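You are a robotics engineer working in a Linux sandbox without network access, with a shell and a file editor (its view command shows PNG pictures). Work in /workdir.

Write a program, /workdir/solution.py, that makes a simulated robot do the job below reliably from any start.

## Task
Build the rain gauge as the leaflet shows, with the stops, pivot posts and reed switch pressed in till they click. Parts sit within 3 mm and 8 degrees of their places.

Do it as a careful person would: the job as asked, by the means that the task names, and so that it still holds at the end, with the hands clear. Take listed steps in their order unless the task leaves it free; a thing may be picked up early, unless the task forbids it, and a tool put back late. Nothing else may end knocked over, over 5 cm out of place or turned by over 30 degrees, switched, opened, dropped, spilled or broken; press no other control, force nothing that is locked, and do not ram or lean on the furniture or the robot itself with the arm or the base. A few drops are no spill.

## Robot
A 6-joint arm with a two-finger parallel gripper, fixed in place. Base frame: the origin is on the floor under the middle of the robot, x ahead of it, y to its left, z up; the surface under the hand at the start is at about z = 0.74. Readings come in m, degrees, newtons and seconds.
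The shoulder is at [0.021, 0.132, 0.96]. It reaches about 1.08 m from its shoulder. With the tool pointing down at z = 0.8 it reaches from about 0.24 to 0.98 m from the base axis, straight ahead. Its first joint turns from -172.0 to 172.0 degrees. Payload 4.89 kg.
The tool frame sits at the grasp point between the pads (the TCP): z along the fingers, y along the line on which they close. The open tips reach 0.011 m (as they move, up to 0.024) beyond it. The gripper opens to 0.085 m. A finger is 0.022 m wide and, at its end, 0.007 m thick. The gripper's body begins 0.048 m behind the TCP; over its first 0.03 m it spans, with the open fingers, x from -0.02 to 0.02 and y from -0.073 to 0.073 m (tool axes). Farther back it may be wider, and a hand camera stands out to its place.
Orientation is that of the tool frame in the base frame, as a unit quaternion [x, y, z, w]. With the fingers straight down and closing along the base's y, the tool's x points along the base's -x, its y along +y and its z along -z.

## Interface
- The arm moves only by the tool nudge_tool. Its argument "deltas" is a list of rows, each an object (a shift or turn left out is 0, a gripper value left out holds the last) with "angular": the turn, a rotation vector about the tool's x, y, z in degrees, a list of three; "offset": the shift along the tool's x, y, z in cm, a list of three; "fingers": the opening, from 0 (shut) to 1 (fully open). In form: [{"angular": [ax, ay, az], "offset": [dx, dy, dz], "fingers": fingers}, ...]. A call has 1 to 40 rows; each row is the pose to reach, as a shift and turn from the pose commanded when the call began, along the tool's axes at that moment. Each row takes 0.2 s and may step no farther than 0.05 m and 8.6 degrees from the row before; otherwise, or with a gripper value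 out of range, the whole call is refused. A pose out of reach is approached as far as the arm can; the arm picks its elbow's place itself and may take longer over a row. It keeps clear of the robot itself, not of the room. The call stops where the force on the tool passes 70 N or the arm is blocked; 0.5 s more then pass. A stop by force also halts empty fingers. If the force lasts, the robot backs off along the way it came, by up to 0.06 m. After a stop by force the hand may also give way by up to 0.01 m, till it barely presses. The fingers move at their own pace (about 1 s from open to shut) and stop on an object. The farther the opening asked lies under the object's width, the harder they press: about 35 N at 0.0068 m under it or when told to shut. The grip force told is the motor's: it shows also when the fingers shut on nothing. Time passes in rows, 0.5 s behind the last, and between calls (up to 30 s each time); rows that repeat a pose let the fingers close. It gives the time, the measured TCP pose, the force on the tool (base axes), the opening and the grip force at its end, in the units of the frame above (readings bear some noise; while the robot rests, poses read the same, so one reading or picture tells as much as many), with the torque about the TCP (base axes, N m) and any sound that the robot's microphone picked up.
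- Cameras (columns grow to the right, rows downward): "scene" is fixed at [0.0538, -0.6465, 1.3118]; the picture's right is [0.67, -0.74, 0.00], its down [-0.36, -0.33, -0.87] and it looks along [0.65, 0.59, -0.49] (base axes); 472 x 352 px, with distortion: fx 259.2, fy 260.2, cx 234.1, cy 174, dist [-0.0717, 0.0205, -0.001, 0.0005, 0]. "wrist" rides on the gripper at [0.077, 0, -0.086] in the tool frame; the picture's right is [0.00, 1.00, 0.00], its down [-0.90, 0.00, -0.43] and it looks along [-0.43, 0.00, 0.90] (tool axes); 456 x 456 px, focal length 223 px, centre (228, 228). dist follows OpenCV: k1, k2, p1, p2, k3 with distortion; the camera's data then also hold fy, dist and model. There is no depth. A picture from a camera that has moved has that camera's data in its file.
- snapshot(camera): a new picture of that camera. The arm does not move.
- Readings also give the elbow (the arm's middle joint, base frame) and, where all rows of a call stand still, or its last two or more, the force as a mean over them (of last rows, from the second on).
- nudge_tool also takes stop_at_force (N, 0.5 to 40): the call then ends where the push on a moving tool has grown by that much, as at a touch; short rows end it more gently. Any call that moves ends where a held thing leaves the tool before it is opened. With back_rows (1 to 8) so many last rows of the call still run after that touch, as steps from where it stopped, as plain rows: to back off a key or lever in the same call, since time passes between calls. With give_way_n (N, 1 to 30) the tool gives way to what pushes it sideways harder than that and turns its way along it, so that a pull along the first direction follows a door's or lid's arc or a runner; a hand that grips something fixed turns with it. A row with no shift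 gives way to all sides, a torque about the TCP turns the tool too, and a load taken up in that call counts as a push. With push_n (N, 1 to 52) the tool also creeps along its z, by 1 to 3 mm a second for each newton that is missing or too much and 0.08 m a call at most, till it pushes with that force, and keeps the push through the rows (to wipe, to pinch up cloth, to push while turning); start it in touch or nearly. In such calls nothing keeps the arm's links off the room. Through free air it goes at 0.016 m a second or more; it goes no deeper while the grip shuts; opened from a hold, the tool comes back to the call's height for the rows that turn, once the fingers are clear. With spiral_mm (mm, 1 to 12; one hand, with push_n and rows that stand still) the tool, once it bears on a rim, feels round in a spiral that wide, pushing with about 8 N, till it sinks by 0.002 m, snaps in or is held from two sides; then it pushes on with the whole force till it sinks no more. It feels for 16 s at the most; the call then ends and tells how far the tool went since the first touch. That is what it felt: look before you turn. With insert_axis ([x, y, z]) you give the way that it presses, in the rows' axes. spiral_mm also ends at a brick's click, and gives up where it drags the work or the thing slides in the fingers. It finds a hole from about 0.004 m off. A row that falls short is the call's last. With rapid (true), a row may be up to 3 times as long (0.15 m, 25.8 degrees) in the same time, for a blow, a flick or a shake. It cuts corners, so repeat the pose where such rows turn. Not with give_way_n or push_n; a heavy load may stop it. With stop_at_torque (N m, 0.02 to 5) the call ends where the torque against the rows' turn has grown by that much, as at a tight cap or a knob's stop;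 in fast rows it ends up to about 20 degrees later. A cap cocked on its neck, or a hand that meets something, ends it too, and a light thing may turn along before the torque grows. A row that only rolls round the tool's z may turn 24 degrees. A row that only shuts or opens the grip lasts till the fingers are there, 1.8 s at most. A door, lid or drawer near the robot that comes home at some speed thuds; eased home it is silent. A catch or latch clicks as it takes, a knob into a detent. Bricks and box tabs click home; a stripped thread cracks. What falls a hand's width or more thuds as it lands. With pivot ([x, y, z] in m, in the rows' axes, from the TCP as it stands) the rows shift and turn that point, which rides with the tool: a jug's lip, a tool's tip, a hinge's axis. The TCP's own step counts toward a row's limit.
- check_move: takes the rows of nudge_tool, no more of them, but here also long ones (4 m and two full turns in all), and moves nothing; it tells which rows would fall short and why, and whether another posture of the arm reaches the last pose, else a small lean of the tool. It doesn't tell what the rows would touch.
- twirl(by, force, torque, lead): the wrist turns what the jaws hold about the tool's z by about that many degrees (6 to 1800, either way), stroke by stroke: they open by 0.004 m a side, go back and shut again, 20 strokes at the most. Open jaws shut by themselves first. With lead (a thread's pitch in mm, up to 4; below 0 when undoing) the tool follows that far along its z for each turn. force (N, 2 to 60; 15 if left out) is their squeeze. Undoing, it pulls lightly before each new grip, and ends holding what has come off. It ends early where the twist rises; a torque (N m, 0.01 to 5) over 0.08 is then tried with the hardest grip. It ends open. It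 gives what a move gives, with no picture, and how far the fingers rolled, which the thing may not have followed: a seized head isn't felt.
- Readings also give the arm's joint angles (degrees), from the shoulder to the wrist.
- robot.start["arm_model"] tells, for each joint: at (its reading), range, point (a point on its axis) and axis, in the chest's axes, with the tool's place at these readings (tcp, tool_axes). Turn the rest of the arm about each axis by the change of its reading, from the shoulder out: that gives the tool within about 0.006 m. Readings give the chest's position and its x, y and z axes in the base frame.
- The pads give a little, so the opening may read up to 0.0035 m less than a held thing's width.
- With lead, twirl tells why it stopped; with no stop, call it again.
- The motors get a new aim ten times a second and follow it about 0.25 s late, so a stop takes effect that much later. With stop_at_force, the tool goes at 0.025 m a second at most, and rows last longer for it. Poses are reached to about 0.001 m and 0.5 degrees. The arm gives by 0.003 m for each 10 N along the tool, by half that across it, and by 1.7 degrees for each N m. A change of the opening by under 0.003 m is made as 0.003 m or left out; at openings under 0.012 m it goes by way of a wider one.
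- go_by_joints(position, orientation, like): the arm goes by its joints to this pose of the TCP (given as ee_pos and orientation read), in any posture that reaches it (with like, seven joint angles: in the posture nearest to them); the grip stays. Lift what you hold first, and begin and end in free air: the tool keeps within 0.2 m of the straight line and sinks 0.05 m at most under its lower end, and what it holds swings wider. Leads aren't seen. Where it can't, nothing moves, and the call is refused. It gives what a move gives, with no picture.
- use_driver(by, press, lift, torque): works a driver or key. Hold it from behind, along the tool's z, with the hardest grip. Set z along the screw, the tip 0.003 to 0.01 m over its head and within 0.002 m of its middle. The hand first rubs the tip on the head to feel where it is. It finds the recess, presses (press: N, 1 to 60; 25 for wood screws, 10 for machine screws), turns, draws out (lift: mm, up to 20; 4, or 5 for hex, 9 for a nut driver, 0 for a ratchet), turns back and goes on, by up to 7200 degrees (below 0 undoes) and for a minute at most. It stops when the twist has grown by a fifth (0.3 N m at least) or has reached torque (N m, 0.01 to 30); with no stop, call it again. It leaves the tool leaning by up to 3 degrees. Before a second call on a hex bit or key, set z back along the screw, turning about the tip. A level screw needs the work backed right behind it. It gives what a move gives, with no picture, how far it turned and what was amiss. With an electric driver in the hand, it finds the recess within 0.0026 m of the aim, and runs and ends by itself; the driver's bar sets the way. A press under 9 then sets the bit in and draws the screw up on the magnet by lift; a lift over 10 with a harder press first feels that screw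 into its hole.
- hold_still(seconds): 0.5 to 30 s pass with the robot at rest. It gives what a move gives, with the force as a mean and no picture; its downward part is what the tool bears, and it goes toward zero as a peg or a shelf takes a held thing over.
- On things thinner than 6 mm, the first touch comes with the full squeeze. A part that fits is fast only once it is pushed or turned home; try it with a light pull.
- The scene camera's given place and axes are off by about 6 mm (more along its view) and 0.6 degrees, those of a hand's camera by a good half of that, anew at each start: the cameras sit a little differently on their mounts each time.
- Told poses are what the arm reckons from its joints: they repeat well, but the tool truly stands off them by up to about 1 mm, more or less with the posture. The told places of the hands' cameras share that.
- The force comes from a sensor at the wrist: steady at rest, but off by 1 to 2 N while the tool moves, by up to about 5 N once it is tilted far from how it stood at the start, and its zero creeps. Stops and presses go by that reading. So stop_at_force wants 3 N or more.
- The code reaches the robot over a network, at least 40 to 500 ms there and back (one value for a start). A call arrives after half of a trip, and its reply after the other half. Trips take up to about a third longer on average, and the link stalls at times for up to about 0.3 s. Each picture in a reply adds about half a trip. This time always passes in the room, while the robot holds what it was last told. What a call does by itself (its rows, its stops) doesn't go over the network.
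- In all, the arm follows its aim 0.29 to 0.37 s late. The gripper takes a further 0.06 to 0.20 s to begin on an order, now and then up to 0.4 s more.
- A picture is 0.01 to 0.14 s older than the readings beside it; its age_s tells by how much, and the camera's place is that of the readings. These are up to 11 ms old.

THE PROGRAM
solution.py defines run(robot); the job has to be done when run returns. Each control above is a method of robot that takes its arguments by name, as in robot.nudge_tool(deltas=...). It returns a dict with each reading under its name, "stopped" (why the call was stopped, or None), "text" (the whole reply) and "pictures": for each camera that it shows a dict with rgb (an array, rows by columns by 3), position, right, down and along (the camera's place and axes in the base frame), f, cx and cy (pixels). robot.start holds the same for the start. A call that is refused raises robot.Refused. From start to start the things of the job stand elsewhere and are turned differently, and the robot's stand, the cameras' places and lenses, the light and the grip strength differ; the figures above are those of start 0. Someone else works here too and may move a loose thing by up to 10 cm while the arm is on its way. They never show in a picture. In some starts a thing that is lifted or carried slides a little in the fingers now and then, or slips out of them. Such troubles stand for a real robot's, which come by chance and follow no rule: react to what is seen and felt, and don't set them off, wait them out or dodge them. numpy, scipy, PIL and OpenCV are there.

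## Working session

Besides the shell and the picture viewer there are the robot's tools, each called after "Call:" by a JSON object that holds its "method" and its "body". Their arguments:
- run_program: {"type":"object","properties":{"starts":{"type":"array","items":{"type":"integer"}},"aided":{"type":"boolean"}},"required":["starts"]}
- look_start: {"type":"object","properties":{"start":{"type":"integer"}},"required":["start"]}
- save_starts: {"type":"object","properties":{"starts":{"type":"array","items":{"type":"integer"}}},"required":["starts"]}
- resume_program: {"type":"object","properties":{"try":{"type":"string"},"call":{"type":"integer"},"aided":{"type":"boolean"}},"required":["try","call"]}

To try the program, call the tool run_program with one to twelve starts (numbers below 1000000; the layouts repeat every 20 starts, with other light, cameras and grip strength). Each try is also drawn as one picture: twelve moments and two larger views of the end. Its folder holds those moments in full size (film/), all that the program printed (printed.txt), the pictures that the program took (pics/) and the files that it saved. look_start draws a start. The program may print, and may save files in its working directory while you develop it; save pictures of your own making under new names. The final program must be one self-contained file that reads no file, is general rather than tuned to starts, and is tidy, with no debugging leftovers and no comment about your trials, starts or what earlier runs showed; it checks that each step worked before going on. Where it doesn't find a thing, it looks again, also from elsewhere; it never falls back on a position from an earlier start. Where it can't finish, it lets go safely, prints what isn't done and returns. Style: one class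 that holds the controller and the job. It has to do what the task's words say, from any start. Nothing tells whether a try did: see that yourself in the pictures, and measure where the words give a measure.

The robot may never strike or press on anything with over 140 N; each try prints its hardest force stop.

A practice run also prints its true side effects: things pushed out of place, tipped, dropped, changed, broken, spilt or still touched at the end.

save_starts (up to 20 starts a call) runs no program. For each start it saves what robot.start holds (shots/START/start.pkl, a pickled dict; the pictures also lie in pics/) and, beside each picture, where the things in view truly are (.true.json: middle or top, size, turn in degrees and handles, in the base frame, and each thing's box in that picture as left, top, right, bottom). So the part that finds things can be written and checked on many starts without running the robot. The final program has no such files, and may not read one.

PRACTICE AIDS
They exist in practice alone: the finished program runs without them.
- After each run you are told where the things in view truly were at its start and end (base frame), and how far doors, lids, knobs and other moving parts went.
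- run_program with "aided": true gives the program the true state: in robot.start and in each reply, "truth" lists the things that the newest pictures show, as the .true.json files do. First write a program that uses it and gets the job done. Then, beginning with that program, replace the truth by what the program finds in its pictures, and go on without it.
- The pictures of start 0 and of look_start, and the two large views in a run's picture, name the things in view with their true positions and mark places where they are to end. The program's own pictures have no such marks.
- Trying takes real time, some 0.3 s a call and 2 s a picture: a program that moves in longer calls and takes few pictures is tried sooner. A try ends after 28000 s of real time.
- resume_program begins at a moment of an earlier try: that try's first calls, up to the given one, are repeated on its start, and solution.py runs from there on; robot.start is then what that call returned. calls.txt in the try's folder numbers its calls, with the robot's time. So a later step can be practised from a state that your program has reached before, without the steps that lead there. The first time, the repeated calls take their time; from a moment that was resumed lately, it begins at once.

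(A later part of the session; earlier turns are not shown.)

```bash
cd /workdir && cat src/e_plan.py
```

```text
# ---------------------------------------------------------------- planning

DOWN = np.diag([-1.0, 1, -1])
STRETCH_RANGE = 0.27, 0.795
ROLL_LIMIT = 166
HEADROOM = 0.57
WRIST_RADIUS = 55 * MM
HOVER = 30 * MM
RELEASE = 7 * MM


def make_room(relief):
    """The relief, grown by the margins that the pads, the hand and the wrist keep."""
    return SimpleNamespace(relief=relief, pads=widened(relief, 1), roomy=widened(relief, 3), hand=widened(relief, 6),
                           wrist=widened(relief, round(WRIST_RADIUS / MM)), ceiling=relief.min() + HEADROOM)


def arm_clearance(room, tool):
    """How far the wrist stands over everything; far below zero where the arm can't take that pose."""
    stretch, roll, wrist = arm_posture(tool)
    if not STRETCH_RANGE[0] < stretch < STRETCH_RANGE[1] or abs(roll) > ROLL_LIMIT or wrist[:, 2].max() > room.ceiling:
        return -1
    return gap(room.wrist, wrist) - WRIST_RADIUS


def clearance(room, tool, width, pad_relief=None):
    """How far the hand and the wrist stand over everything."""
    pads, rest = hand_points(round(width / MM) * MM)
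    return min(gap(room.pads if pad_relief is None else pad_relief, apply(tool, pads)),
               gap(room.hand, apply(tool, rest)) - 3 * MM, arm_clearance(room, tool))


def lean_of(rotations):
    """How far, in degrees, tools with these rotations lean from pointing straight down."""
    return np.degrees(np.arccos(np.clip(-rotations[..., 2, 2], -1, 1)))


def way_out(tool):
    """The direction nearest to straight up in which open fingers slide off a part."""
    return unit(Z - tool[2, 1] * tool[:3, 1])


def pad_places(faces, slant):
    """For a hand that slants about its closing line: the tool's possible positions in the part's frame,
    and for each a cost that grows as the pads cover less of the faces."""
    axes = turn(Y, slant) @ DOWN
    middle = Z * (faces.low + faces.high) / 2
    face = np.array([(x, 0, z) for x in np.unique(np.linspace(-faces.depth, faces.depth, 7))
                     for z in np.linspace(faces.low, faces.high, 17)]) - middle
    face = (face @ axes)[:, ::2]
    aside, beyond = np.mgrid[-14:14.5:1, -8:16:1].reshape(2, -1, 1) * MM
    touched = (np.abs(face[:, 0] + aside) < PAD_HALF_WIDTH - 0.4 * MM) & (face[:, 1] < beyond - 0.4 * MM)
    share = touched / np.maximum(touched.sum(1, keepdims=True), 1)
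    length = np.sqrt(12 * np.abs(share @ face ** 2 - (share @ face) ** 2).sum(1))
    cost = 1 - length / length.max() + 0.5 * (1 - touched.mean(1)) + (15 * np.abs(aside) + 10 * beyond)[:, 0]
    positions = middle - aside * axes[:, 0] - (tip_reach(faces.width) - beyond) * axes[:, 2]
    return positions[length > 4.5 * MM], cost[length > 4.5 * MM]


def fouls_fingers(kind, hold, width, opening):
    """Whether something of the part other than the gripped faces is in the hand's way."""
    x, y, z = apply(inverse(hold), kind.shape.points).T
    x, y, tip = np.abs(x), np.abs(y), tip_reach(width)
    pads = (x < PAD_HALF_WIDTH + MM) & (z < tip + 1.5 * MM) & (y > width / 2 + 1.6 * MM) & (y < opening / 2 + 14 * MM)
    return (pads | (x < 24 * MM) & (y < 50 * MM) & (z < -45 * MM)).any()


def spins(kind, where):
    """All poses in which the part looks the same as at the given one."""
    return [where @ pose(rotation=turn(Z, angle)) for angle in range(0, 360, 15 if kind.is_round else 180)]


def lean_costs(poses, rotation, limit):
    """For a hand turned thus on a part at each of the poses: a cost for its lean and for a slanting closing line."""
    axes = poses[:, :3, :3] @ rotation
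    return np.where(lean_of(axes) < 61, (lean_of(axes) / limit) ** 2 + 1.5 * np.abs(axes[:, 2, 1]), np.inf)


def stance_costs(room, poses, costs, rotation, origins, width, opening, now):
    """Costs, by pose of the part and by place of the tool on it; infinite where the tips or the arm have no room."""
    tips = np.array(list(product(np.linspace(-1, 1, 6) * PAD_HALF_WIDTH,
                                 [s * y for s in SIDES for y in (width / 2, opening / 2 + 7.5 * MM)], [tip_reach(width)])))
    result = np.full((len(poses), len(origins)), np.inf)
    for k in np.flatnonzero(np.isfinite(costs)):
        tool = poses[k] @ pose(origins.mean(0), rotation)
        if arm_clearance(room, tool) > -10 * MM:
            points = apply(poses[k], origins)[:, None] + tips @ tool[:3, :3].T
            roll = arm_posture(tool)[1]
            cramped = np.clip(1 - gap(room.roomy, points) / (2 * MM), 0, 1)
            cost = costs[k] + 0.3 * cramped + (abs(roll) + abs(roll - now)) / 2000
            result[k] = np.where(gap(room.pads, points) > 0.8 * MM, cost, np.inf)
    return result


def first_free(room, poses, costs, hold, width, opening, rise):
    """The cheapest of the part's poses at which the whole hand has room, open, shut and risen: (cost, index)."""
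    for k in np.argsort(costs)[:np.isfinite(costs).sum()]:
        tool = poses[k] @ hold
        if (clearance(room, tool, opening) > 0.5 * MM and clearance(room, tool, width) > 0.5 * MM
                and clearance(room, shifted(tool, rise * way_out(tool)), opening) > 0):
            return costs[k], k
    return np.inf, None


def plan_transfer(kind, where, targets, room, now):
    """The best way to take the part and set it down at one of the target poses, or None."""
    sources, targets, roll_now = np.array(spins(kind, where)), np.array(targets), arm_posture(now)[1]
    holds = []
    for faces, slant in product(kind.grips, range(-175, 181, 5)):
        for bearing, side in product(faces.bearings, SIDES[:2 if faces.radius else 1]):
            rotation = turn(Z, bearing - 90) @ turn(Y, slant) @ DOWN
            take, put = lean_costs(sources, rotation, 75), lean_costs(targets, rotation, 45)
            for spare, extra in zip((16, 8) if faces.radius else (9, 5), (0, 0.4)):
                holds.append((take.min() + put.min() + extra, extra, faces, slant, bearing, side,
                              faces.width + spare * MM, take, put))
    best = SimpleNamespace(cost=np.inf)
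    for bound, extra, faces, slant, bearing, side, opening, take, put in sorted(holds, key=lambda hold: hold[0]):
        if bound + 0.15 >= best.cost:
            break
        about, width = turn(Z, bearing - 90), faces.width
        rotation = about @ turn(Y, slant) @ DOWN
        origins, own = pad_places(faces, slant)
        origins = (origins + side * faces.radius * Y) @ about.T
        take = stance_costs(room, sources, take, rotation, origins, width, opening, roll_now)
        put = stance_costs(room, targets, put, rotation, origins, width, width + RELEASE, 0)
        bounds = own + extra + take.min(0) + put.min(0)
        for n in np.argsort(bounds)[:40]:
            hold = pose(origins[n], rotation)
            if bounds[n] < best.cost and not fouls_fingers(kind, hold, width, opening):
                take_cost, source = first_free(room, sources, take[:, n], hold, width, opening, HOVER)
                if source is not None:
                    put_cost, target = first_free(room, targets, put[:, n], hold, width, width + RELEASE, kind.entry + HOVER)
                    cost = own[n] + extra + take_cost + put_cost
                    if cost < best.cost:
                        best = SimpleNamespace(cost=cost, hold=hold, width=width, opening=opening,
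                                               source=sources[source], target=target)
    return best if best.cost < np.inf else None


def leaning_directions(*leans):
    return [-Z] + [turn(Z, bearing) @ turn(Y, lean) @ -Z for lean in leans for bearing in range(0, 360, 45)]


def pinches(kind, where, axes):
    """Ways to close a hand with these axes on whatever the part offers: (cost, pose of the tool, width)."""
    xs, ys, zs = (kind.shape.points @ where[:3, :3].T @ axes).T
    for aside, tips in product(np.arange(-12, 13, 3) * MM, zs.max() - np.arange(1.5, 30, 3) * MM):
        touched = (np.abs(xs - aside) < PAD_HALF_WIDTH) & (zs < tips)
        if touched.mean() > 0.3 and tips - zs.min() < PAD_LENGTH:
            x, y = xs[touched], ys[touched]
            width, ends = np.ptp(y), [x[y > y.max() - 0.5 * MM], x[y < y.min() + 0.5 * MM]]
            skew = max(0, ends[0].min() - ends[1].max(), ends[1].min() - ends[0].max()) / max(width, MM)
            origin = where[:3, 3] + axes @ (aside, (y.max() + y.min()) / 2, tips - tip_reach(width))
            yield 3 * skew + 1 - touched.mean(), pose(origin, axes), width


def plan_pinch(kind, where, room):
    """Any grip from above that gets the part out of a corner, the hand leaning no more than it must; or None."""
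    for down in leaning_directions(20, 40):
        turns = [tool_pose(where[:3, 3], down, roll)[:3, :3] for roll in range(-150, 151, 10)]
        options = [option for axes in turns if abs(axes[2, 1]) < 0.2 for option in pinches(kind, where, axes)]
        for _, tool, width in sorted(options, key=lambda option: option[0]):
            for opening in (width + 9 * MM, width + 5 * MM):
                if opening < OPENING and all(clearance(room, tool, gape) > 0.5 * MM for gape in (opening, width)):
                    return SimpleNamespace(hold=inverse(where) @ tool, width=None, opening=opening, source=where)
    return None


def handy_attitudes(kind, where):
    """Rotations to set a part down in, the handiest first: standing if it can, else lying or as it is."""
    bearings = (60, -105, 30, 90, -120, 0, -30, 150, -150)
    standing = [turn(Z, bearing) for bearing in ((0,) if kind.is_round else (0, 90, 45, -45))]
    lying = [turn(Z, bearing) @ turn(Y, 90) @ turn(Z, roll)
             for bearing in bearings for roll in ((0,) if kind.is_round else (0, 90))]
    if is_large(kind):
        return standing
    return standing * bool(kind.mark or kind is FILTER) + lying


def resting(kind, spot, rotation):
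    """The pose in which a part, turned thus, touches the table over the spot."""
    return pose(spot - (kind.shape.corners @ rotation[2]).min() * Z, rotation)


def free_spot(kind, room, base):
    """The point on the table before the board that has most room round it."""
    table = room.relief.min()
    freedom = cv2.distanceTransform((room.relief < table + 2 * MM).astype(np.uint8), cv2.DIST_L2, 3) * MM
    spots = apply(base, [(x, y, TABLE) for x in (-0.18, -0.2, -0.23, -0.26) for y in np.arange(-0.2, 0.21, 0.02)])
    enough = kind.shape.radius + 45 * MM
    merit = np.minimum(freedom[cells(spots)], enough) - 0.02 * np.linalg.norm(spots - base[:3, 3], axis=1)
    if freedom[cells(spots[merit.argmax()])] < kind.shape.radius + 10 * MM:
        raise RuntimeError(f"there is no room to set the {kind.name} down")
    return spots[merit.argmax()]


def crossing(start, goal, height):
    """Poses from over the start to over the goal at that height or more, the last joint within its range."""
    ends = [np.r_[end[:2, 3], max(end[2, 3], height), end[:3, 2], arm_posture(end)[1]] for end in (start, goal)]
    change = np.abs(ends[1] - ends[0])
    count = int(max(np.linalg.norm(change[:3]) / 0.02, change[6] / 6, angle_between(start[:3, 2], goal[:3, 2]) / 5)) + 1
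    return [tool_pose(state[:3], state[3:6], state[6]) for state in np.linspace(*ends, count + 1)]


def plan_route(room, start, goal, width, load):
    """The lowest free crossing from start to goal with the load's points in the hand, or None."""
    lowest = min(start[2, 3], goal[2, 3])
    for height in np.arange(lowest, room.ceiling, 0.012):
        path = crossing(start, goal, height)
        if all(clearance(room, tool, width, room.hand) > 12 * MM
               and gap(room.hand, apply(tool, load)) > 15 * MM for tool in path[1:-1]):
            return path
    return None


def sight_is_free(room, eye, point):
    ray = point + (eye - point) * np.linspace(0.08, 1, 120)[:, None]
    return gap(room.relief, ray) > 0


def plan_view(room, now, point, distance, avoid=(), prefer=None):
    """A free pose of the tool, near the present one, from which the camera sees the point from about
    that far: not from the directions to avoid, and if it can from the preferred one. Else None."""
    options = []
    roll_now = arm_posture(now)[1]
    for down, roll in product(leaning_directions(18, 36), roll_now + np.arange(-330, 331, 30)):
        if abs(roll) < ROLL_LIMIT - 10:
            axes = tool_pose(point - 0.1 * down, down, roll)[:3, :3]
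            for aside, further in product((0, 0.3, -0.3), (1, 1.3, 1.7)):
                back = -axes @ unit(np.array([-0.3, aside, 1]))
                cost = (angle_between(down, -Z) / 40 + abs(roll - roll_now) / 120 + abs(roll) / 400 + abs(aside)
                        + 3 * (further - 1) + sum(max(0, 32 - angle_between(back, other)) / 6 for other in avoid)
                        + (0 if prefer is None else angle_between(back, prefer) / 12))
                options.append((cost, point + back * distance * further, axes))
    for _, eye, axes in sorted(options, key=lambda option: option[0]):
        tool = pose(eye - axes @ LENS, axes)
        if clearance(room, tool, OPENING, room.hand) > 10 * MM and sight_is_free(room, eye, point):
            return tool
    return None
```

```bash
cd /workdir && sed -n 1,290p src/f_job.py
```

```text
# ---------------------------------------------------------------- the job

LOOKOUT_HEIGHT = 0.3
LOOKOUTS = [(0.6, -0.15), (0.72, -0.15), (0.6, 0.1), (0.6, -0.4), (0.45, -0.15)]
TALLEST_LOOSE = 0.125
TOUCH = 6
PRESSES = 20, 32, 43, 52


def make_thing(kind, where, score):
    """A part on the table; seat is the index of its seat once it is fitted."""
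    return SimpleNamespace(kind=kind, pose=where, likeness=score, seat=None, tries=0)


class GaugeBuilder:
    """Finds the kit with the wrist camera and fits its parts in the leaflet's order. A step that goes
    wrong raises RuntimeError; the robot then frees its hand, looks again and retries."""

    def __init__(self, robot):
        self.robot = robot
        self.reading = robot.start
        self.correction = np.eye(4)
        self.white = None
        self.base = None
        self.ground = np.full(MAP_CELLS, 0.74, np.float32)
        self.base_views = []
        self.things = []
        self.held = None
        self.clicked = False

    # ------------------------------------------------------------ moving

    @property
    def tool(self):
        return pose(self.reading["ee_pos"], Rotation.from_quat(self.reading["orientation"]).as_matrix())

    @property
    def width(self):
        return float(np.clip(self.reading["gripper_width"], 0, OPENING))

    def send(self, path, opening=None, **options):
        """One call of nudge_tool through the given poses."""
        back, rows = inverse(self.tool), []
        for step in back @ np.array(path):
            rows.append({"offset": (step[:3, 3] * 100).tolist(),
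                         "angular": Rotation.from_matrix(step[:3, :3]).as_rotvec(degrees=True).tolist()})
            if opening is not None:
                rows[-1]["fingers"] = float(np.clip(opening / OPENING, 0, 1))
        self.reading = self.robot.nudge_tool(deltas=rows, **options)
        self.clicked |= "snap" in str(self.reading.get("heard"))
        if self.held and self.has_slipped():
            raise RuntimeError(f"the {self.held.thing.kind.name} slipped out of the fingers")

    def has_slipped(self):
        return self.width < max(self.held.width - 4 * MM, 1.5 * MM)

    def follow(self, path, pace=None):
        """Moves through the poses, in free air."""
        pace = pace or (0.02 if self.held else 0.04)
        while path:
            rows, previous = [], self.tool
            while path and len(rows) < 40 and turn_between(self.tool, previous) < 150:
                count = np.ceil(max(distance_between(previous, path[0]) / pace, turn_between(previous, path[0]) / 8, 1))
                previous = between(previous, path[0], 1 / count)
                rows.append(previous)
                path = path[int(count == 1):]
            self.send(rows)
            if self.reading["stopped"] or distance_between(self.tool, previous) > 12 * MM:
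                raise RuntimeError(f"a move fell short: {self.reading['stopped'] or 'out of reach'}")

    def reach(self, goal, pace=None):
        """Moves straight to the pose and corrects what is left of the way."""
        for _ in range(3):
            self.follow([goal], pace)
            if distance_between(self.tool, goal) < 0.3 * MM and turn_between(self.tool, goal) < 0.3:
                break

    def feel(self, goal, force=TOUCH):
        """Moves slowly towards the pose till something pushes back; gives the way that is left."""
        count = int(np.clip(distance_between(self.tool, goal) / (2 * MM), 2, 40))
        self.send([between(self.tool, goal, (k + 1) / count) for k in range(count)], stop_at_force=force)
        return distance_between(self.tool, goal)

    def set_fingers(self, opening):
        self.send([self.tool] * 3, opening)

    def rise(self, height):
        self.follow([shifted(self.tool, height * way_out(self.tool))], 0.01)

    def travel(self, goal, opening=None):
        """Goes up, across and down to the pose, clear of everything known. An empty hand goes far only
        at a height where a thing that someone has moved can't be in its way."""
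        load = pose()[None, :3, 3]
        if self.held:
            load = apply(inverse(self.held.hold), self.held.thing.kind.shape.points)
        careful = not self.held and np.linalg.norm((goal - self.tool)[:2, 3]) > 0.12
        room = self.blind_room() if careful else self.room()
        width = max(self.width, opening or 0)
        path = plan_route(room, self.tool, goal, width, load)
        if path is None:
            halfway = tool_pose(np.r_[0.7 * (self.tool + goal)[:2, 3] / 2, self.ground.min() + 0.22], -Z, 0)
            legs = [plan_route(room, a, b, width, load) for a, b in ((self.tool, halfway), (halfway, goal))]
            if None in legs:
                raise RuntimeError("there is no free way for the hand")
            path = legs[0] + legs[1]
        if distance_between(self.tool, path[0]) > 2 * MM:
            self.follow(path[:1])
        if opening is not None and opening > self.width + 3 * MM:
            self.set_fingers(opening)
        self.follow(path[1:])
        if opening is not None and opening < self.width - 3 * MM:
            self.set_fingers(opening)
        if distance_between(self.tool, goal) > 2 * MM:
            self.follow([goal])

    # ------------------------------------------------------------ what is known of the table

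    def solids(self, without=None):
        """The (shape, pose) pairs of all parts that lie about or are fitted."""
        left_out = [without, self.held and self.held.thing]
        return [(thing.kind.shape, thing.pose) for thing in self.things if not any(thing is other for other in left_out)]

    def relief(self, without=None):
        return raise_relief(self.ground, [(BASE, self.base)] + self.solids(without))

    def room(self, without=None):
        return make_room(self.relief(without)) if self.base is not None else self.blind_room()

    def blind_room(self):
        """The room in which a loose part may stand anywhere."""
        relief = self.ground if self.base is None else self.relief()
        room = make_room(np.maximum(relief, self.ground.min() + TALLEST_LOOSE))
        room.ceiling -= TALLEST_LOOSE
        return room

    def of_kind(self, kind):
        return [thing for thing in self.things if thing.kind is kind]

    def seat_pose(self, kind, index):
        host = self.base if kind.host == "base" else next(t.pose for t in self.things if t.kind.name == kind.host)
        return host @ kind.seats[index]

    def free_seats(self, kind):
        return [index for index in range(len(kind.seats)) if all(t.seat != index for t in self.of_kind(kind))]

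    def forget(self, thing):
        self.things = [other for other in self.things if other is not thing]

    # ------------------------------------------------------------ looking

    def look(self):
        self.send([self.tool])
        picture = self.robot.snapshot(camera="wrist")["pictures"]["wrist"]
        return make_view(picture, self.tool, self.width, self.correction, self.white)

    def look_at(self, point, distance, room, avoid=(), prefer=None):
        """A view of the point, from other directions than the views to avoid; None if there is no room."""
        others = [unit(view.camera[:3, 3] - point) for view in avoid]
        tool = plan_view(room, self.tool, point, distance, others, prefer)
        if tool is None:
            return None
        self.travel(tool, OPENING)
        return self.look()

    def find_base(self):
        """Finds the base in its jig by its red socket and its outline."""
        height = self.ground.min() + LOOKOUT_HEIGHT
        self.follow([shifted(self.tool, (height - self.tool[2, 3]) * Z)])
        for x, y in LOOKOUTS:
            self.travel(pose((x, y, height), DOWN), OPENING)
            view = self.look()
            where = spot_base(view, self.ground.min())
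            if where is not None:
                self.base, self.white, self.base_views = where, view.white, [view]
                self.ground = raise_relief(self.ground, [(LEAFLET, where)])
                return
        raise RuntimeError("the base can't be found")

    def overfly(self, points):
        """Views of the table round the points, taken from over any loose part."""
        room, views = self.blind_room(), []
        for point in points:
            views.append(self.look_at(np.r_[point[:2], self.ground.min() + TALLEST_LOOSE], 0.125, room))
        return [view for view in views if view]

    def survey(self, margin=0):
        rows = np.arange(-0.2 - margin, 0.13, 0.15)
        columns = np.linspace(-0.39 - margin, 0.39 + margin, 6 + round(margin / 0.08))
        return self.overfly([apply(self.base, (x, y, 0)) for k, x in enumerate(rows) for y in columns[::(-1) ** k]])

    def calibrate_camera(self, room, attitudes):
        """Looks at the base with the hand turned and leaning, to learn how the camera sits on its mount."""
        for bearing, lean in attitudes:
            axes = self.base[:3, :3] @ turn(Z, bearing) @ turn(Y, lean) @ DOWN
            tools = [pose(self.base[:3, 3] - axes @ (0.02, 0, back), axes) for back in np.arange(0.06, 0.2, 0.01)]
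            tool = next((tool for tool in tools if clearance(room, tool, OPENING, room.hand) > 12 * MM), None)
            if tool is not None:
                self.travel(tool, OPENING)
                self.base_views.append(self.look())
                self.base, self.correction = calibrate(SOCKETS, self.base, self.base_views, self.correction, (6, 4, 2))
        self.base, self.correction = calibrate(SOCKETS, self.base, self.base_views, self.correction, (1.5, 1))

    def map_ground(self, views):
        """Maps what stays where it is: the table, the board, the leaflet and any cloth beside them."""
        self.ground = raise_relief(cloth_relief(views + self.base_views[:1], self.base),
                                   [(shape, self.base) for shape in (BOARD, NESTS, LEAFLET)])

    def take_stock(self):
        """Learns the camera's mount and where the base and all the parts are."""
        self.find_base()
        views = self.survey()
        self.base_views += [view for view in views if in_sight(view, SOCKETS.points + self.base[:3, 3]).mean() > 0.8]
        self.base, self.correction = calibrate(BASE, self.base, self.base_views, self.correction, (6, 4, 3, 2))
        self.calibrate_camera(self.blind_room(), [(-45, 0), (-90, 20), (0, 25), (45, 0), (90, 20)])
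        for view in views:
            view.camera = view.told @ self.correction
        self.map_ground(views)
        for point, direction in cloth_sightlines(self.ground, self.base):
            views += filter(None, [self.look_at(point, 0.14, self.blind_room(), prefer=direction)])
        self.map_ground(views)
        for kind in SEARCH_ORDER:
            self.search(kind, views, self.base[:3, 3], 0.6)
        self.calibrate_camera(self.room(), [(90, 0), (45, 25), (0, -20), (-45, 25), (-90, 0)])

    def search(self, kind, views, centre, radius):
        """Adds the missing parts of a kind that the views show within radius of the centre."""
        missing, least = len(kind.seats) - len(self.of_kind(kind)), least_likeness(kind)
        relief, covers, found = self.relief(), self.solids() + [(NESTS, self.base)], []

        def is_new(point):
            return all(np.linalg.norm((t.pose[:3, 3] - point)[:2]) > 8 * MM for t in found + self.of_kind(kind))

        def is_done():
            return sum(thing.likeness > 1.2 * least for thing in found) >= missing

        for berth in self.berths(kind):
            chosen = best_views(views, berth[:3, 3], 4)
            if chosen and is_new(berth[:3, 3]) and distance_between(berth, pose(centre)) < radius:
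                where = refine(kind, berth, chosen, covers, (2, 1))
                score = likeness(kind, where, chosen, covers)
                if score > least and alike(kind, where, berth):
                    found.append(make_thing(kind, where, score))
        spots = spots_around(centre, radius, 2.5 * MM)
        x, y, _ = apply(inverse(self.base), np.column_stack([spots, np.zeros(len(spots))])).T
        spots = spots[(x > -0.4) & (x < 0.205) & (np.abs(y) < 0.6)]
        known = self.solids() + [(SOCKETS, self.base), (LABEL, self.base)] + [(kind.shape, t.pose) for t in found]
        known += [(NESTS, self.base)] * (kind is not FUNNEL)
        for point in () if is_done() else likely_spots(kind, views, relief, spots, known, 14 if kind is SCREEN else missing + 3):
            chosen = best_views(views, point, 4)
            if chosen and is_new(point) and not is_done():
                score, where = locate(kind, point, 8 * MM + kind.shape.radius / 4, chosen, relief, covers)
                if score > 0.8 * least and is_new(where[:3, 3]):
                    found.append(make_thing(kind, where, score))
        self.things += sorted(found, key=lambda thing: -thing.likeness)[:missing]

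    def berths(self, kind):
        """The poses of a kind in its nests and, once its host is fitted, in its free seats."""
        hosted = kind.host == "base" or any(t.kind.name == kind.host and t.seat is not None for t in self.things)
        return ([self.base @ nest for nest in kind.nests]
                + [self.seat_pose(kind, index) for index in self.free_seats(kind) if hosted])

    def seek(self, kind, near=None):
        """Looks for the missing parts of a kind: round where one was last, else all over the table."""
        count = len(self.of_kind(kind))
        if near is not None:
            views = self.overfly(near + 0.075 * np.array([-X - Y, -X + Y, X + Y, X - Y, 0 * X]))
            self.search(kind, views, near, 0.18)
        if len(self.of_kind(kind)) == count:
            self.search(kind, self.survey(0.08), self.base[:3, 3], 0.65)

    def notice_moves(self, views, besides=None):
        """Finds again any loose part that the views should show and don't."""
        for thing in [t for t in self.things if t.seat is None and t is not besides]:
            kind, covers = thing.kind, self.solids(thing)
            seeing = [view for view in views if distance_between(view.camera, thing.pose) < 0.2 + 2 * kind.shape.radius
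                      and share_seen(kind.shape, thing.pose, view, covers) > (0.4 if is_large(kind) else 0.9)]
            if seeing:
                where = fit(kind.shape, thing.pose, seeing, (3, 1.5), covers, level_leeway(1.5 * MM, 2))
                if likeness(kind, where, seeing, covers) < 0.45 * least_likeness(kind):
                    print(f"A {kind.name} is no longer where it was.")
                    self.forget(thing)
                    self.seek(kind, thing.pose[:3, 3])

    def inspect(self, thing):
        """Measures a part's pose in near views from two or three sides."""
        kind, room, views = thing.kind, self.room(), []
        top = np.r_[thing.pose[:2, 3], apply(thing.pose, kind.shape.corners)[:, 2].max()]
        distance = 0.135 + kind.shape.radius / 2
```

```bash
cd /workdir && sed -n 290,545p src/f_job.py; cat dev/replay.py dev/p.sh dev/resume.py
```

```text
        distance = 0.135 + kind.shape.radius / 2
        for _ in range(2):
            views += filter(None, [self.look_at(top, distance, room, views)])
        for end in SIDES:
            if kind.mark and abs(right_way_up(kind, thing.pose, views)) < 0.5:
                prefer = unit(end * thing.pose[:3, 2] + 1.1 * Z)
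                views += filter(None, [self.look_at(top, distance, room, prefer=prefer)])
        guesses = [thing.pose] + [berth for berth in self.berths(kind) if distance_between(berth, thing.pose) < 12 * MM]
        score, where = locate(kind, thing.pose[:3, 3], 10 * MM, views, self.relief(thing),
                              self.solids(thing) + [(NESTS, self.base), (SOCKETS, self.base)], guesses)
        if score < least_likeness(kind):
            self.forget(thing)
            self.seek(kind, thing.pose[:3, 3])
            raise RuntimeError(f"a {kind.name} was not where it was expected")
        thing.pose, thing.likeness = where, score
        self.notice_moves(views, thing)
        return views

    # ------------------------------------------------------------ handling

    def pick(self, thing, plan):
        """Takes the part as planned, after a last look from over it, and lifts it."""
        kind, covers = thing.kind, self.solids(thing) + [(NESTS, self.base)]
        goal = plan.source @ plan.hold
        self.travel(shifted(goal, HOVER * way_out(goal)), plan.opening)
        view = self.look()
        where = fit(kind.shape, plan.source, [view], (3, 2, 1), covers, sight_leeway(view, plan.source, 1.2 * MM))
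        if likeness(kind, where, [view], covers) < 0.5 * least_likeness(kind) and share_seen(kind.shape, where, view, covers) > 0.5:
            raise RuntimeError(f"the {kind.name} has moved")
        goal = where @ plan.hold
        self.reach(shifted(goal, 16 * MM * way_out(goal)))
        self.feel(goal)
        if self.reading["stopped"]:
            if distance_between(self.tool, goal) > 2.5 * MM:
                raise RuntimeError(f"the fingers met something on their way to the {kind.name}")
            self.rise(0.6 * MM)
        else:
            self.reach(goal)
        hold = inverse(shifted(where, self.tool[:3, 1] * (self.tool[:3, 1] @ (self.tool - goal)[:3, 3]))) @ self.tool
        self.set_fingers(0)
        if self.width < 1.5 * MM or plan.width and not -3.5 * MM < self.width - plan.width < 2.5 * MM:
            self.set_fingers(plan.opening)
            raise RuntimeError(f"the fingers did not close on the {kind.name} as planned")
        self.held = SimpleNamespace(thing=thing, hold=hold, width=self.width, source=where)
        lifted = shifted(self.tool, (kind.entry + 12 * MM) * way_out(self.tool))
        if distance_between(where, self.base) < 0.2:
            self.lift_gently(between(self.tool, lifted, 0.6))
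        self.follow([lifted], 0.01)

    def lift_gently(self, goal):
        """Lifts the held part, but lets go again if the base would come up with it."""
        start, name = self.tool, self.held.thing.kind.name
        self.feel(goal, 3.5)
        if self.reading["stopped"]:
            self.feel(start)
            self.let_go()
            raise RuntimeError(f"the {name} is stuck")

    def measure_hold(self, view):
        """Corrects the held part's pose in the fingers."""
        kind, tool = self.held.thing.kind, self.tool
        where = tool @ inverse(self.held.hold)
        leeway = None
        if kind is not BODY and kind is not FUNNEL:
            x, y, z = tool[:3, :3].T
            leeway = [np.r_[0.7 * MM * x, 0 * x], np.r_[0.3 * MM * y, 0 * x], np.r_[0.7 * MM * z, 0 * x],
                      np.r_[0 * x, 0.02 * y]]
        where = fit(kind.shape, where, [view], (4, 2.5, 1.5, 1), leeway=leeway)
        self.held.hold = inverse(where) @ tool

    def measure_host(self, kind, view):
        """How far this view shows the part's host to stand off its known pose, as a pose to put before it."""
        host = next((thing for thing in self.things if thing.kind.name == kind.host), None)
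        shape, known = (host.kind.shape, host.pose) if host else (SOCKETS, self.base)
        covers = self.solids(host) + [(kind.shape, self.tool @ inverse(self.held.hold))]
        return fit(shape, known, [view], (3, 2, 1), covers, level_leeway(0.5 * MM, 0.2)) @ inverse(known)

    def let_go(self):
        """Opens the fingers on the part where it is and draws the hand up."""
        thing, hold, width = self.held.thing, self.held.hold, self.held.width
        thing.pose, self.held = self.tool @ inverse(hold), None
        self.set_fingers(max(width + RELEASE, 14 * MM))
        self.rise(HOVER)

    def insert(self, seat):
        """Carries the held part to its seat, lowers it in by feel and lets go."""
        kind = self.held.thing.kind
        self.travel(shifted(seat @ self.held.hold, (kind.entry + 12 * MM) * Z))
        view = self.look()
        self.measure_hold(view)
        goal = self.measure_host(kind, view) @ seat @ self.held.hold
        self.reach(shifted(goal, (kind.entry + 3 * MM) * Z))
        for force in (TOUCH, 2 * TOUCH):
            if self.tool[2, 3] - goal[2, 3] > kind.proud + 1.5 * MM:
                self.feel(shifted(goal, -2 * MM * Z), force)
        if self.tool[2, 3] - goal[2, 3] > 0.6 * kind.entry:
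            self.send([self.tool] * 3, push_n=10, spiral_mm=3, insert_axis=(-self.tool[2, :3]).tolist())
        self.let_go()

    def press(self, thing):
        """Presses a part with the tips of the shut fingers, harder and harder till it clicks."""
        room = self.room(thing)
        top = apply(thing.pose, thing.kind.shape.corners[:, 2].max() * Z)
        tools = [pose(top + tip_reach(0) * Z, self.base[:3, :3] @ turn(Z, bearing) @ DOWN) for bearing in (90, -90)]
        tools = [tool for tool in tools if clearance(room, tool, 0) > -2 * MM]
        if not tools:
            raise RuntimeError(f"there is no room to press the {thing.kind.name}")
        goal = min(tools, key=lambda tool: abs(arm_posture(tool)[1] - arm_posture(self.tool)[1]))
        self.travel(shifted(goal, 12 * MM * Z), 0)
        self.reach(shifted(goal, 4 * MM * Z))
        self.feel(shifted(goal, -5 * MM * Z))
        for force in PRESSES:
            if not self.clicked:
                self.send([self.tool] * 6, push_n=force)
        self.back_off()
        if not self.clicked:
            raise RuntimeError(f"the {thing.kind.name} did not click")

    def back_off(self):
        """Draws the hand up from whatever it may be pressing on."""
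        self.send([shifted(self.tool, 10 * MM * k * Z) for k in range(1, 5)])

    def set_aside(self, thing, targets):
        """Moves a part that can't be brought to the targets from where it lies to a spot from which it can."""
        kind, room = thing.kind, self.room(thing)
        spot = free_spot(kind, room, self.base)
        for rotation in handy_attitudes(kind, thing.pose):
            rest = resting(kind, spot, rotation)
            plan = plan_transfer(kind, thing.pose, spins(kind, rest), room, self.tool)
            if plan and all(plan_transfer(kind, pose(rest[:3, 3], turn(Z, error) @ rotation), targets, room, self.tool)
                            for error in (-10, 10)):
                self.pick(thing, plan)
                return self.put_down(spins(kind, rest)[plan.target])
        plan = plan_pinch(kind, thing.pose, room)
        if plan is None:
            raise RuntimeError(f"the {kind.name} can't be gripped where it lies")
        self.pick(thing, plan)
        self.put_down(resting(kind, spot, thing.pose[:3, :3]))

    def put_down(self, target):
        goal = target @ self.held.hold
        self.travel(shifted(goal, 10 * MM * Z))
        self.feel(shifted(goal, -4 * MM * Z), 4)
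        self.let_go()

    def seat_under(self, thing):
        """The index of the free seat in which the part sits, or None."""
        return next((index for index in self.free_seats(thing.kind)
                     if is_seated(thing.kind, thing.pose, self.seat_pose(thing.kind, index))), None)

    def bring(self, thing):
        """Puts the part into a free seat if it can be brought there in one go, else sets it aside."""
        kind = thing.kind
        seats = [spun for index in self.free_seats(kind)[:2] for spun in spins(kind, self.seat_pose(kind, index))]
        targets = [shifted(seat, kind.proud * Z) for seat in seats]
        plan = plan_transfer(kind, thing.pose, targets, self.room(thing), self.tool)
        if plan is None:
            return self.set_aside(thing, targets)
        self.pick(thing, plan)
        self.insert(seats[plan.target])

    def fit_part(self, kind):
        """One step towards filling a seat of that kind: looks at a part, then moves, presses or accepts it."""
        loose = [thing for thing in self.of_kind(kind) if thing.seat is None]
        if not loose:
            return self.seek(kind)
        thing = min(loose, key=lambda t: (t.tries // 4, -t.tries, distance_between(t.pose, self.tool)))
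        thing.tries += 1
        self.inspect(thing)
        index = self.seat_under(thing)
        if index is None:
            self.clicked = False
            return self.bring(thing)
        if kind.proud and not self.clicked:
            self.press(thing)
        thing.seat, thing.pose, self.clicked = index, self.seat_pose(kind, index), False

    def recheck(self, kinds):
        """Looks at the fitted parts of these kinds; one that has left its seat counts as loose again."""
        things = [thing for thing in self.things if thing.kind in kinds]
        top = np.r_[self.base[:2, 3], max(thing.pose[2, 3] for thing in things)]
        room, views = self.room(), []
        for _ in range(2):
            views += filter(None, [self.look_at(top, 0.17, room, views)])
        for thing in things:
            kind, covers = thing.kind, self.solids(thing) + [(SOCKETS, self.base)]
            seeing = [view for view in views if share_seen(kind.shape, thing.pose, view, covers) > 0.4]
            where = fit(kind.shape, thing.pose, seeing, (3, 2, 1), covers)
            if seeing and (likeness(kind, where, seeing, covers) < 0.6 * least_likeness(kind)
                           or not alike(kind, where, thing.pose)):
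                print(f"A {kind.name} may have left its seat.")
                thing.seat, thing.tries = None, 1

    def recover(self):
        """After a mishap: puts a held part back, or looks for one that has dropped, and draws the hand up."""
        held, place = self.held, self.tool[:3, 3]
        if held and self.has_slipped():
            self.held = None
            self.forget(held.thing)
            self.back_off()
            self.seek(held.thing.kind, place)
        elif held and held.source is not None:
            source, held.source = held.source, None
            self.back_off()
            self.put_down(source)
        elif held:
            self.feel(pose(np.r_[place[:2], self.ground.min()], self.tool[:3, :3]), 4)
            self.let_go()
        else:
            self.back_off()

    def attempt(self, action, *arguments):
        """Does something and recovers from any mishap; tells whether it went smoothly."""
        for count in range(4):
            try:
                self.recover() if count else action(*arguments)
                return not count
            except (RuntimeError, self.robot.Refused) as mishap:
                print(f"Mishap: {mishap}.")
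        return False

    def complete(self, kinds):
        """Fills all seats of these kinds, in their order, and checks them; tells whether that worked."""
        checks = mishaps = 0
        for _ in range(8 + 5 * sum(len(kind.seats) for kind in kinds)):
            kind = next((kind for kind in kinds if self.free_seats(kind)), None)
            if mishaps > 6:
                break
            if kind:
                mishaps = 0 if self.attempt(self.fit_part, kind) else mishaps + 1
            elif checks < 2 and self.attempt(self.recheck, [kind for kind in kinds if not kind.proud]):
                checks += 1 if any(map(self.free_seats, kinds)) else 2
            else:
                return True
        return False

    def park(self):
        self.travel(pose((*(self.tool if self.base is None else self.base)[:2, 3] - (0.22, 0), 1.02), DOWN), OPENING)

    def build(self):
        """The whole job: first what goes inside, then the body with what it carries."""
        inner = LEAFLET_STEPS.index(BODY)
        if not (any(self.attempt(self.take_stock) for _ in range(3))
                and self.complete(LEAFLET_STEPS[:inner]) and self.complete(LEAFLET_STEPS[inner:])):
            print("Not fitted:", ", ".join(f"{len(self.free_seats(kind))} x {kind.name}"
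                                           for kind in LEAFLET_STEPS if self.free_seats(kind)))
        self.attempt(self.park)


def run(robot):
    GaugeBuilder(robot).build()
import sys,time; sys.path.insert(0,'/workdir/dev')
from vis import *
use()
KIND={k.name:k for k in LEAFLET_STEPS}
SHAPE={k.name:k.shape for k in LEAFLET_STEPS}; SHAPE['sockets']=SOCKETS
def log(run):
    L=pickle.load(open(glob.glob(f'/workdir/runs/{run}*/log.pkl')[0],'rb'))
    return L
def view_of(e,corr=None):
    t=e['told']; corr=inverse(t)@e['camera'] if corr is None else corr
    pic=dict(rgb=e['raw'],position=t[:3,3],right=t[:3,0],down=t[:3,1],along=t[:3,2],f=e['f'],cx=e['centre'][0]+.5,cy=e['centre'][1]+.5)
    v=make_view(pic,e['tool'],e['width'],corr,e['white']); v.raw=e['raw']; return v
def builder(L,n,nsurvey=19):
    g=GaugeBuilder(SimpleNamespace(start={})); e=L[n]; g.base=e['base']; g.correction=inverse(e['told'])@e['camera']; g.white=e['white']
    g.reading=dict(ee_pos=e['tool'][:3,3],orientation=Rotation.from_matrix(e['tool'][:3,:3]).as_quat(),gripper_width=e['width'])
    g.survey_views=[view_of(x,g.correction) for x in L[:nsurvey]]
    g.ground=raise_relief(cloth_relief(g.survey_views,g.base),[(s,g.base) for s in (BOARD,NESTS,LEAFLET)])
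    g.things=[SimpleNamespace(kind=KIND[k],pose=p,seat=s,likeness=1,tries=0,snaps=0) for k,p,s in e['things']]
    return g
def draw(view,items,P,r,s):
    u,v=np.round(np.clip(project(view,P),r,455-r))
    im=cv2.getRectSubPix(np.ascontiguousarray(view.raw),(2*r+1,2*r+1),(float(u),float(v)))
    im=cv2.resize(im,None,fx=s,fy=s,interpolation=cv2.INTER_CUBIC)
    for shape,where in items:
        p,_=seen_edges(shape,where,view,spacing=1.5)
        if len(p):
          for q in (project(view,apply(where,p))-[u-r,v-r]+0.5)*s-0.5:
            cv2.circle(im,(int(round(q[0])),int(round(q[1]))),0 if s<5 else 1,(0,255,0) ,-1)
    return im[::-1,::-1].copy()
def show(run,ns,r=50,s=3,cols=4,overlay=True):
    L=log(run); ims=[]
    for n in ns:
        e=L[n]; v=view_of(e); items=[(SHAPE[k],p) for k,p in e['items']]
        P=items[0][1][:3,3] if items else apply(e['tool'],[0,0,0.04])
        im=draw(v,items if overlay else [],P,r,s); cv2.putText(im,str(n),(2,12),0,0.45,(255,0,0),1); ims.append(im)
    montage(ims,cols,'/workdir/pics/m.png')
def mm(v): return (np.asarray(v)*1000).round(1)
#!/bin/bash
# condensed log: p.sh run [from] [to]
f=$(ls -d /workdir/runs/$1*/debug.txt | head -1)
sed -n "${2:-1},${3:-\$}p" $f | sed 's/stopped in row [0-9]*: //; s/   send {.stop_at_force.: /feel /; s/ [0-9]*s c[0-9]*\]/]/; s/   send {.push_n.: /push /; s/it sank and bears again, or is held from two sides/SANK/; s/the tool went since the first touch/went/; s/np.float64//g' | cut -c1-${W:-170}
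# usage: resume.py run_dir_prefix [call | step name] -> builds solution.py with that state embedded
import sys,glob,pickle,zlib,base64,os
d=glob.glob(f'/workdir/runs/{sys.argv[1]}*')[0]
S=pickle.load(open(d+'/states.pkl','rb'))
if len(sys.argv)<3: print({c:s['step'] for c,s in S.items()}); sys.exit()
a=sys.argv[2]
c=int(a) if a.isdigit() else min(c for c,s in S.items() if s['step']==a)
st=dict(S[c]); st['call']=c; st['cloth']=base64.b64encode(zlib.compress(st['cloth'].tobytes())).decode()
open('/workdir/dev/state.py','w').write('_RESUME = '+repr(st)+'\n')
os.system('/workdir/dev/make.sh dev/hooks.py dev/state.py '+' '.join(sys.argv[3:])); print(os.path.basename(d),'call',c)
```

```bash
cd /workdir && grep -v "send {" runs/015_start2/debug.txt | cut -c1-200 | head -70
```

```text
[98 186s c29] base (654.8,-109.8,760.2) corr (0.3,-2.6,0.2)
[98 186s c29] body (108.1,255.1,38.6) t0 0.62 | funnel (115.1,-275.0,18.4) t0 0.74 | bucket (-20.1,174.9,3.6) t0 0.61 | filter (153.8,-82.0,13.1) t0 0.77 | post (-88.3,302.2,-5.8) t90 0.76 | post (-87
[106 200s c30] inspect stop (-8.0,288.3,-3.6) t90 0.78 moved (-0.3,0.2,0.2) views [32, 33]
[106 200s c31] pick stop lean 60 roll -164 cost 2.7 open 21
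[122 230s c31]   held w12.0 view 34
[127 241s c31]   hold change (tool) (-0.0,0.1,-0.1) 0.1deg like 0.52 view 35
[127 241s c31]   host off (-0.2,-0.0,-0.0)
[129 245s c31]   let go at (-0.3,22.0,11.3) t0
[138 260s c32] inspect stop (0.2,23.1,10.3) t0 0.79 moved (0.5,1.1,-1.0) views [36, 37]
[154 292s c32] inspect stop (-39.6,375.6,-14.4) t90 0.80 moved (-0.2,-0.0,0.2) views [38, 39]
[154 292s c34] pick stop lean 4 roll -78 cost 0.3 open 21
[166 312s c34]   held w11.2 view 40
[170 323s c34]   let go at (-179.6,0.4,-14.4) t90
[179 337s c34] inspect stop (-180.6,0.7,-14.3) t90 0.80 moved (-1.0,0.3,0.1) views [41, 42]
[179 337s c35] pick stop lean 55 roll -56 cost 2.7 open 21
[193 362s c35]   held w11.6 view 43
[199 374s c35]   hold change (tool) (0.2,0.0,0.1) 0.1deg like 0.41 view 44
[199 374s c35]   host off (0.3,-0.2,0.1)
[203 380s c35]   let go at (0.7,-23.4,10.6) t0
[212 395s c36] inspect stop (0.4,-23.4,9.9) t0 0.78 moved (-0.2,0.0,-0.7) views [45, 46]
[230 428s c36] inspect screen (-80.0,264.9,-2.9) t0 0.83 moved (0.1,0.1,-0.1) views [47, 48]
[230 428s c37] pick screen lean 0 roll -5 cost 0.8 open 29
[243 449s c38]   held w19.2 view 49
[248 458s c38]   hold change (tool) (0.3,0.1,0.2) 0.1deg like 0.48 view 50
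[248 458s c38]   host off (0.4,0.1,0.1)
[252 464s c38]   let go at (0.2,-47.3,7.0) t0
[261 478s c38] inspect screen (-0.0,-46.9,7.1) t0 0.75 moved (-0.3,0.4,0.2) views [51, 52]
[269 493s c39] inspect screen (-116.5,368.3,-8.6) t48 0.66 moved (-0.3,0.2,0.1) views [53, 54]
[269 493s c40] pick screen lean 38 roll -53 cost 1.3 open 29
[282 517s c40]   held w19.6 view 55
>>> Mishap: the screen slipped out of the fingers.
[302 547s c41] seek screen [('(0.0,-47.0,7.0) t0', np.float64(0.75)), ('(-146.5,436.0,-14.7) t180', np.float64(0.58))]
[314 562s c43] inspect screen (-145.5,435.6,-15.4) t180 0.52 moved (1.0,-0.4,-0.6) views [61, 62, 63, 64]
[314 562s c49] pick screen lean 0 roll -150 cost -1.0 open 29
[329 595s c49]   held w19.6 view 65
[335 614s c49]   let go at (-179.0,0.4,-14.7) t180
[344 626s c50] inspect screen (-179.2,0.3,-14.4) t180 0.58 moved (-0.1,-0.1,0.3) views [66, 67]
[344 626s c57] pick screen lean 0 roll -150 cost -1.0 open 29
[359 665s c57]   held w19.6 view 68
[361 669s c57]   let go at (-180.1,0.1,-15.4) t180
[370 683s c57] inspect screen (-180.2,-0.3,-14.3) t180 0.62 moved (-0.1,-0.4,1.1) views [69, 70]
[370 683s c64] pick screen lean 0 roll -150 cost -1.0 open 29
[384 713s c64]   held w19.6 view 71
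[386 717s c64]   let go at (-179.7,0.1,-14.3) t180
[395 731s c64] inspect screen (-179.9,0.0,-14.3) t180 0.58 moved (-0.3,-0.1,-0.0) views [72, 73]
[395 731s c72] pick screen lean 0 roll -150 cost -1.0 open 29
[409 761s c72]   held w19.6 view 74
[411 765s c72]   let go at (-180.1,0.0,-14.4) t180
[420 779s c72] inspect screen (-180.2,0.3,-14.4) t180 0.61 moved (-0.1,0.2,0.0) views [75, 76]
[420 779s c79] pick screen lean 0 roll -150 cost -1.0 open 29
[434 809s c79]   held w19.6 view 77
[436 813s c79]   let go at (-179.9,0.2,-14.4) t180
[445 827s c80] inspect screen (-179.9,-0.1,-14.4) t180 0.65 moved (0.1,-0.3,-0.0) views [78, 79]
[445 827s c87] pick screen lean 0 roll -150 cost -1.0 open 29
[457 855s c87]   held w19.6 view 80
[459 859s c87]   let go at (-179.7,-0.6,-14.4) t180
[468 873s c87] inspect screen (-179.8,-0.6,-14.5) t180 0.59 moved (-0.1,0.0,-0.1) views [81, 82]
[468 873s c94] pick screen lean 0 roll -150 cost -1.0 open 29
[482 903s c95]   held w19.6 view 83
[484 907s c95]   let go at (-179.6,0.2,-14.6) t180
[493 921s c95] inspect screen (-179.6,0.1,-13.9) t180 0.60 moved (0.0,-0.1,0.7) views [84, 85]
[493 921s c102] pick screen lean 0 roll -150 cost -1.0 open 29
[507 951s c102]   held w19.6 view 86
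[509 954s c102]   let go at (-180.4,-0.0,-13.7) t180
[518 969s c103] inspect screen (-180.7,0.1,-14.7) t180 0.60 moved (-0.2,0.1,-1.1) views [87, 88]
[518 969s c109] pick screen lean 0 roll -150 cost -1.0 open 29
[532 998s c109]   held w19.6 view 89
[534 1002s c109]   let go at (-179.3,-0.1,-14.8) t180
[543 1016s c109] inspect screen (-179.9,0.0,-14.5) t180 0.62 moved (-0.5,0.2,0.4) views [90, 91]
[543 1016s c116] pick screen lean 0 roll -150 cost -1.0 open 29
```

```bash
cd /workdir && grep -v "send {" runs/015_start3/debug.txt | cut -c1-330 | sed -n '1,3p;22,70p'
```

```text
[95 186s c31] base (755.1,-110.1,760.4) corr (1.1,-3.2,3.8)
[95 186s c31] body (108.2,255.1,40.8) t0 0.55 | funnel (79.0,-380.0,9.7) t28 0.55 | bucket (-19.9,175.0,5.6) t0 0.51 | filter (163.1,-92.6,15.4) t0 0.72 | post (-53.4,245.7,-2.4) t90 0.72 | post (-129.6,107.2,-9.2) t90 0.69 | switch (-160.4,203.9,-11.8) t90 0.74 | stop (-25.1,265.3,3.3) t0 0.67 | stop (-32.1,389.7,-12.5) t90 0.6
[105 202s c31] inspect stop (-24.4,264.9,-0.9) t0 0.78 moved (0.7,-0.4,-4.1) views [31, 32]
[226 414s c40]   host off (-0.3,0.0,-0.1)
[231 422s c40]   let go at (0.3,-23.3,13.1) t0
[240 436s c40] inspect stop (0.2,-23.3,10.6) t0 0.78 moved (-0.1,0.0,-2.5) views [47, 48]
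[257 470s c41] inspect screen (-103.3,299.2,-3.6) t9 0.66 moved (0.5,1.3,-2.9) views [49, 50]
[257 470s c42] pick screen lean 9 roll -107 cost 0.9 open 29
[270 492s c43]   held w19.6 view 51
[276 503s c43]   hold change (tool) (0.0,0.0,0.0) 0.1deg like 0.34 view 52
[276 503s c43]   host off (0.3,-0.1,0.2)
[280 509s c43]   let go at (0.6,-47.9,7.1) t0
[289 521s c43] inspect screen (-0.1,-46.4,7.1) t0 0.77 moved (-0.7,1.5,0.0) views [53, 54]
[297 537s c44] inspect screen (-158.4,376.2,-9.9) t26 0.54 moved (0.6,1.2,-0.3) views [55, 56]
[297 537s c45] pick screen lean 26 roll -90 cost 1.0 open 29
[310 559s c45]   held w18.4 view 57
[316 570s c45]   hold change (tool) (0.2,-0.0,0.1) 0.1deg like 0.12 view 58
[316 570s c45]   host off (0.2,-0.2,0.1)
[322 586s c45]   let go at (-0.2,41.2,12.8) t1
[331 599s c46] inspect screen (-0.5,47.8,6.9) t0 0.72 moved (-0.3,6.5,-5.9) views [59, 60]
[356 638s c50] seek post [('(-53.4,245.7,-2.4) t90', np.float64(0.72)), ('(-129.2,107.2,-11.9) t90', np.float64(0.7))]
>>> Mishap: a post was not where it was expected.
[363 650s c51] inspect post (-128.9,106.6,-12.9) t90 0.81 moved (0.3,-0.6,-1.0) views [68, 69]
[363 650s c52] pick post lean 0 roll -93 cost 0.8 open 17
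>>> Mishap: the fingers did not close on the post as planned.
[383 684s c52] inspect post (-129.0,106.8,-12.5) t90 0.81 moved (-0.2,0.2,0.4) views [71, 72]
[383 684s c53] pick post lean 0 roll -93 cost 0.8 open 17
>>> Mishap: the fingers did not close on the post as planned.
[404 718s c54] inspect post (-129.3,106.8,-12.6) t90 0.80 moved (-0.2,0.0,-0.1) views [74, 75]
[404 718s c55] pick post lean 0 roll -93 cost 0.8 open 17
>>> Mishap: the fingers did not close on the post as planned.
[425 753s c55] inspect post (-127.6,106.5,-12.0) t90 0.79 moved (1.7,-0.4,0.5) views [77, 78]
[425 753s c56] pick post lean 0 roll -94 cost 0.8 open 17
>>> Mishap: the fingers did not close on the post as planned.
[449 793s c57] inspect post (-53.2,245.7,-5.3) t90 0.78 moved (0.2,-0.0,-2.8) views [80, 81]
[449 793s c57] pick post lean 10 roll -48 cost 0.9 open 25
>>> Mishap: the fingers did not close on the post as planned.
[469 825s c58] inspect post (-52.9,245.9,-6.7) t90 0.84 moved (0.3,0.3,-1.5) views [83, 84]
[469 825s c59] pick post lean 0 roll -45 cost 0.6 open 25
>>> Mishap: the fingers did not close on the post as planned.
>>> Not fitted: 2 x post, 1 x bucket, 1 x level, 1 x switch, 1 x body, 1 x funnel, 1 x filter, 6 x spike
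[486 857s c59] end
```

```bash
cd /workdir && ls runs/015_start3 | head -20; sed -n '345,400p' runs/015_start3/calls.txt | cut -c1-250; sed -n 1,2p runs/015_start3/debug.txt | cut -c1-900; cat runs/015_start3/printed.txt | tail -30 | cut -c1-400
```

```text
calls.txt
debug.txt
film
film.png
log.pkl
pics
printed.txt
solution.py
states.pkl
345 624.2 s nudge_tool
346 625.4 s nudge_tool
347 625.7 s snapshot
348 628.6 s nudge_tool
349 629.8 s nudge_tool
350 630.1 s snapshot
351 632.9 s nudge_tool
352 634.1 s nudge_tool
353 634.4 s snapshot
354 636.9 s nudge_tool
355 638.0 s nudge_tool
356 638.4 s snapshot
357 641.6 s nudge_tool
358 644.2 s nudge_tool
359 645.3 s nudge_tool
360 645.7 s snapshot
361 648.5 s nudge_tool
362 649.7 s nudge_tool
363 650.0 s snapshot
364 655.1 s nudge_tool
365 657.7 s nudge_tool
366 658.9 s nudge_tool
367 659.2 s snapshot
368 660.5 s nudge_tool
369 661.7 s nudge_tool
370 662.9 s nudge_tool
371 665.2 s nudge_tool
372 666.4 s nudge_tool
373 667.6 s nudge_tool
374 669.8 s nudge_tool
375 671.7 s nudge_tool
376 673.5 s nudge_tool
377 676.2 s nudge_tool
378 677.6 s nudge_tool
379 678.8 s nudge_tool
380 679.1 s snapshot
381 682.6 s nudge_tool
382 683.8 s nudge_tool
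383 684.1 s snapshot
384 688.6 s nudge_tool
385 691.2 s nudge_tool
386 692.4 s nudge_tool
387 692.7 s snapshot
388 694.1 s nudge_tool
389 695.2 s nudge_tool
390 696.4 s nudge_tool
391 699.0 s nudge_tool
392 700.2 s nudge_tool
393 701.3 s nudge_tool
394 702.5 s nudge_tool
395 704.7 s nudge_tool
396 706.5 s nudge_tool
397 708.2 s nudge_tool
398 710.7 s nudge_tool
399 712.1 s nudge_tool
400 713.3 s nudge_tool
[95 186s c31] base (755.1,-110.1,760.4) corr (1.1,-3.2,3.8)
[95 186s c31] body (108.2,255.1,40.8) t0 0.55 | funnel (79.0,-380.0,9.7) t28 0.55 | bucket (-19.9,175.0,5.6) t0 0.51 | filter (163.1,-92.6,15.4) t0 0.72 | post (-53.4,245.7,-2.4) t90 0.72 | post (-129.6,107.2,-9.2) t90 0.69 | switch (-160.4,203.9,-11.8) t90 0.74 | stop (-25.1,265.3,3.3) t0 0.67 | stop (-32.1,389.7,-12.5) t90 0.61 | level (-104.6,-127.5,-0.1) t0 0.76 | screen (-158.9,374.9,-9.6) t0 0.71 | screen (-103.8,297.9,-0.7) t0 0.70 [np.float64(0.59), np.float64(0.56), np.float64(0.56), np.float64(0.55), np.float64(0.52), np.float64(0.46)]
Mishap: a post was not where it was expected.
Mishap: the fingers did not close on the post as planned.
Mishap: the fingers did not close on the post as planned.
Mishap: the fingers did not close on the post as planned.
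Mishap: the fingers did not close on the post as planned.
Mishap: the fingers did not close on the post as planned.
Mishap: the fingers did not close on the post as planned.
Not fitted: 2 x post, 1 x bucket, 1 x level, 1 x switch, 1 x body, 1 x funnel, 1 x filter, 6 x spike
```

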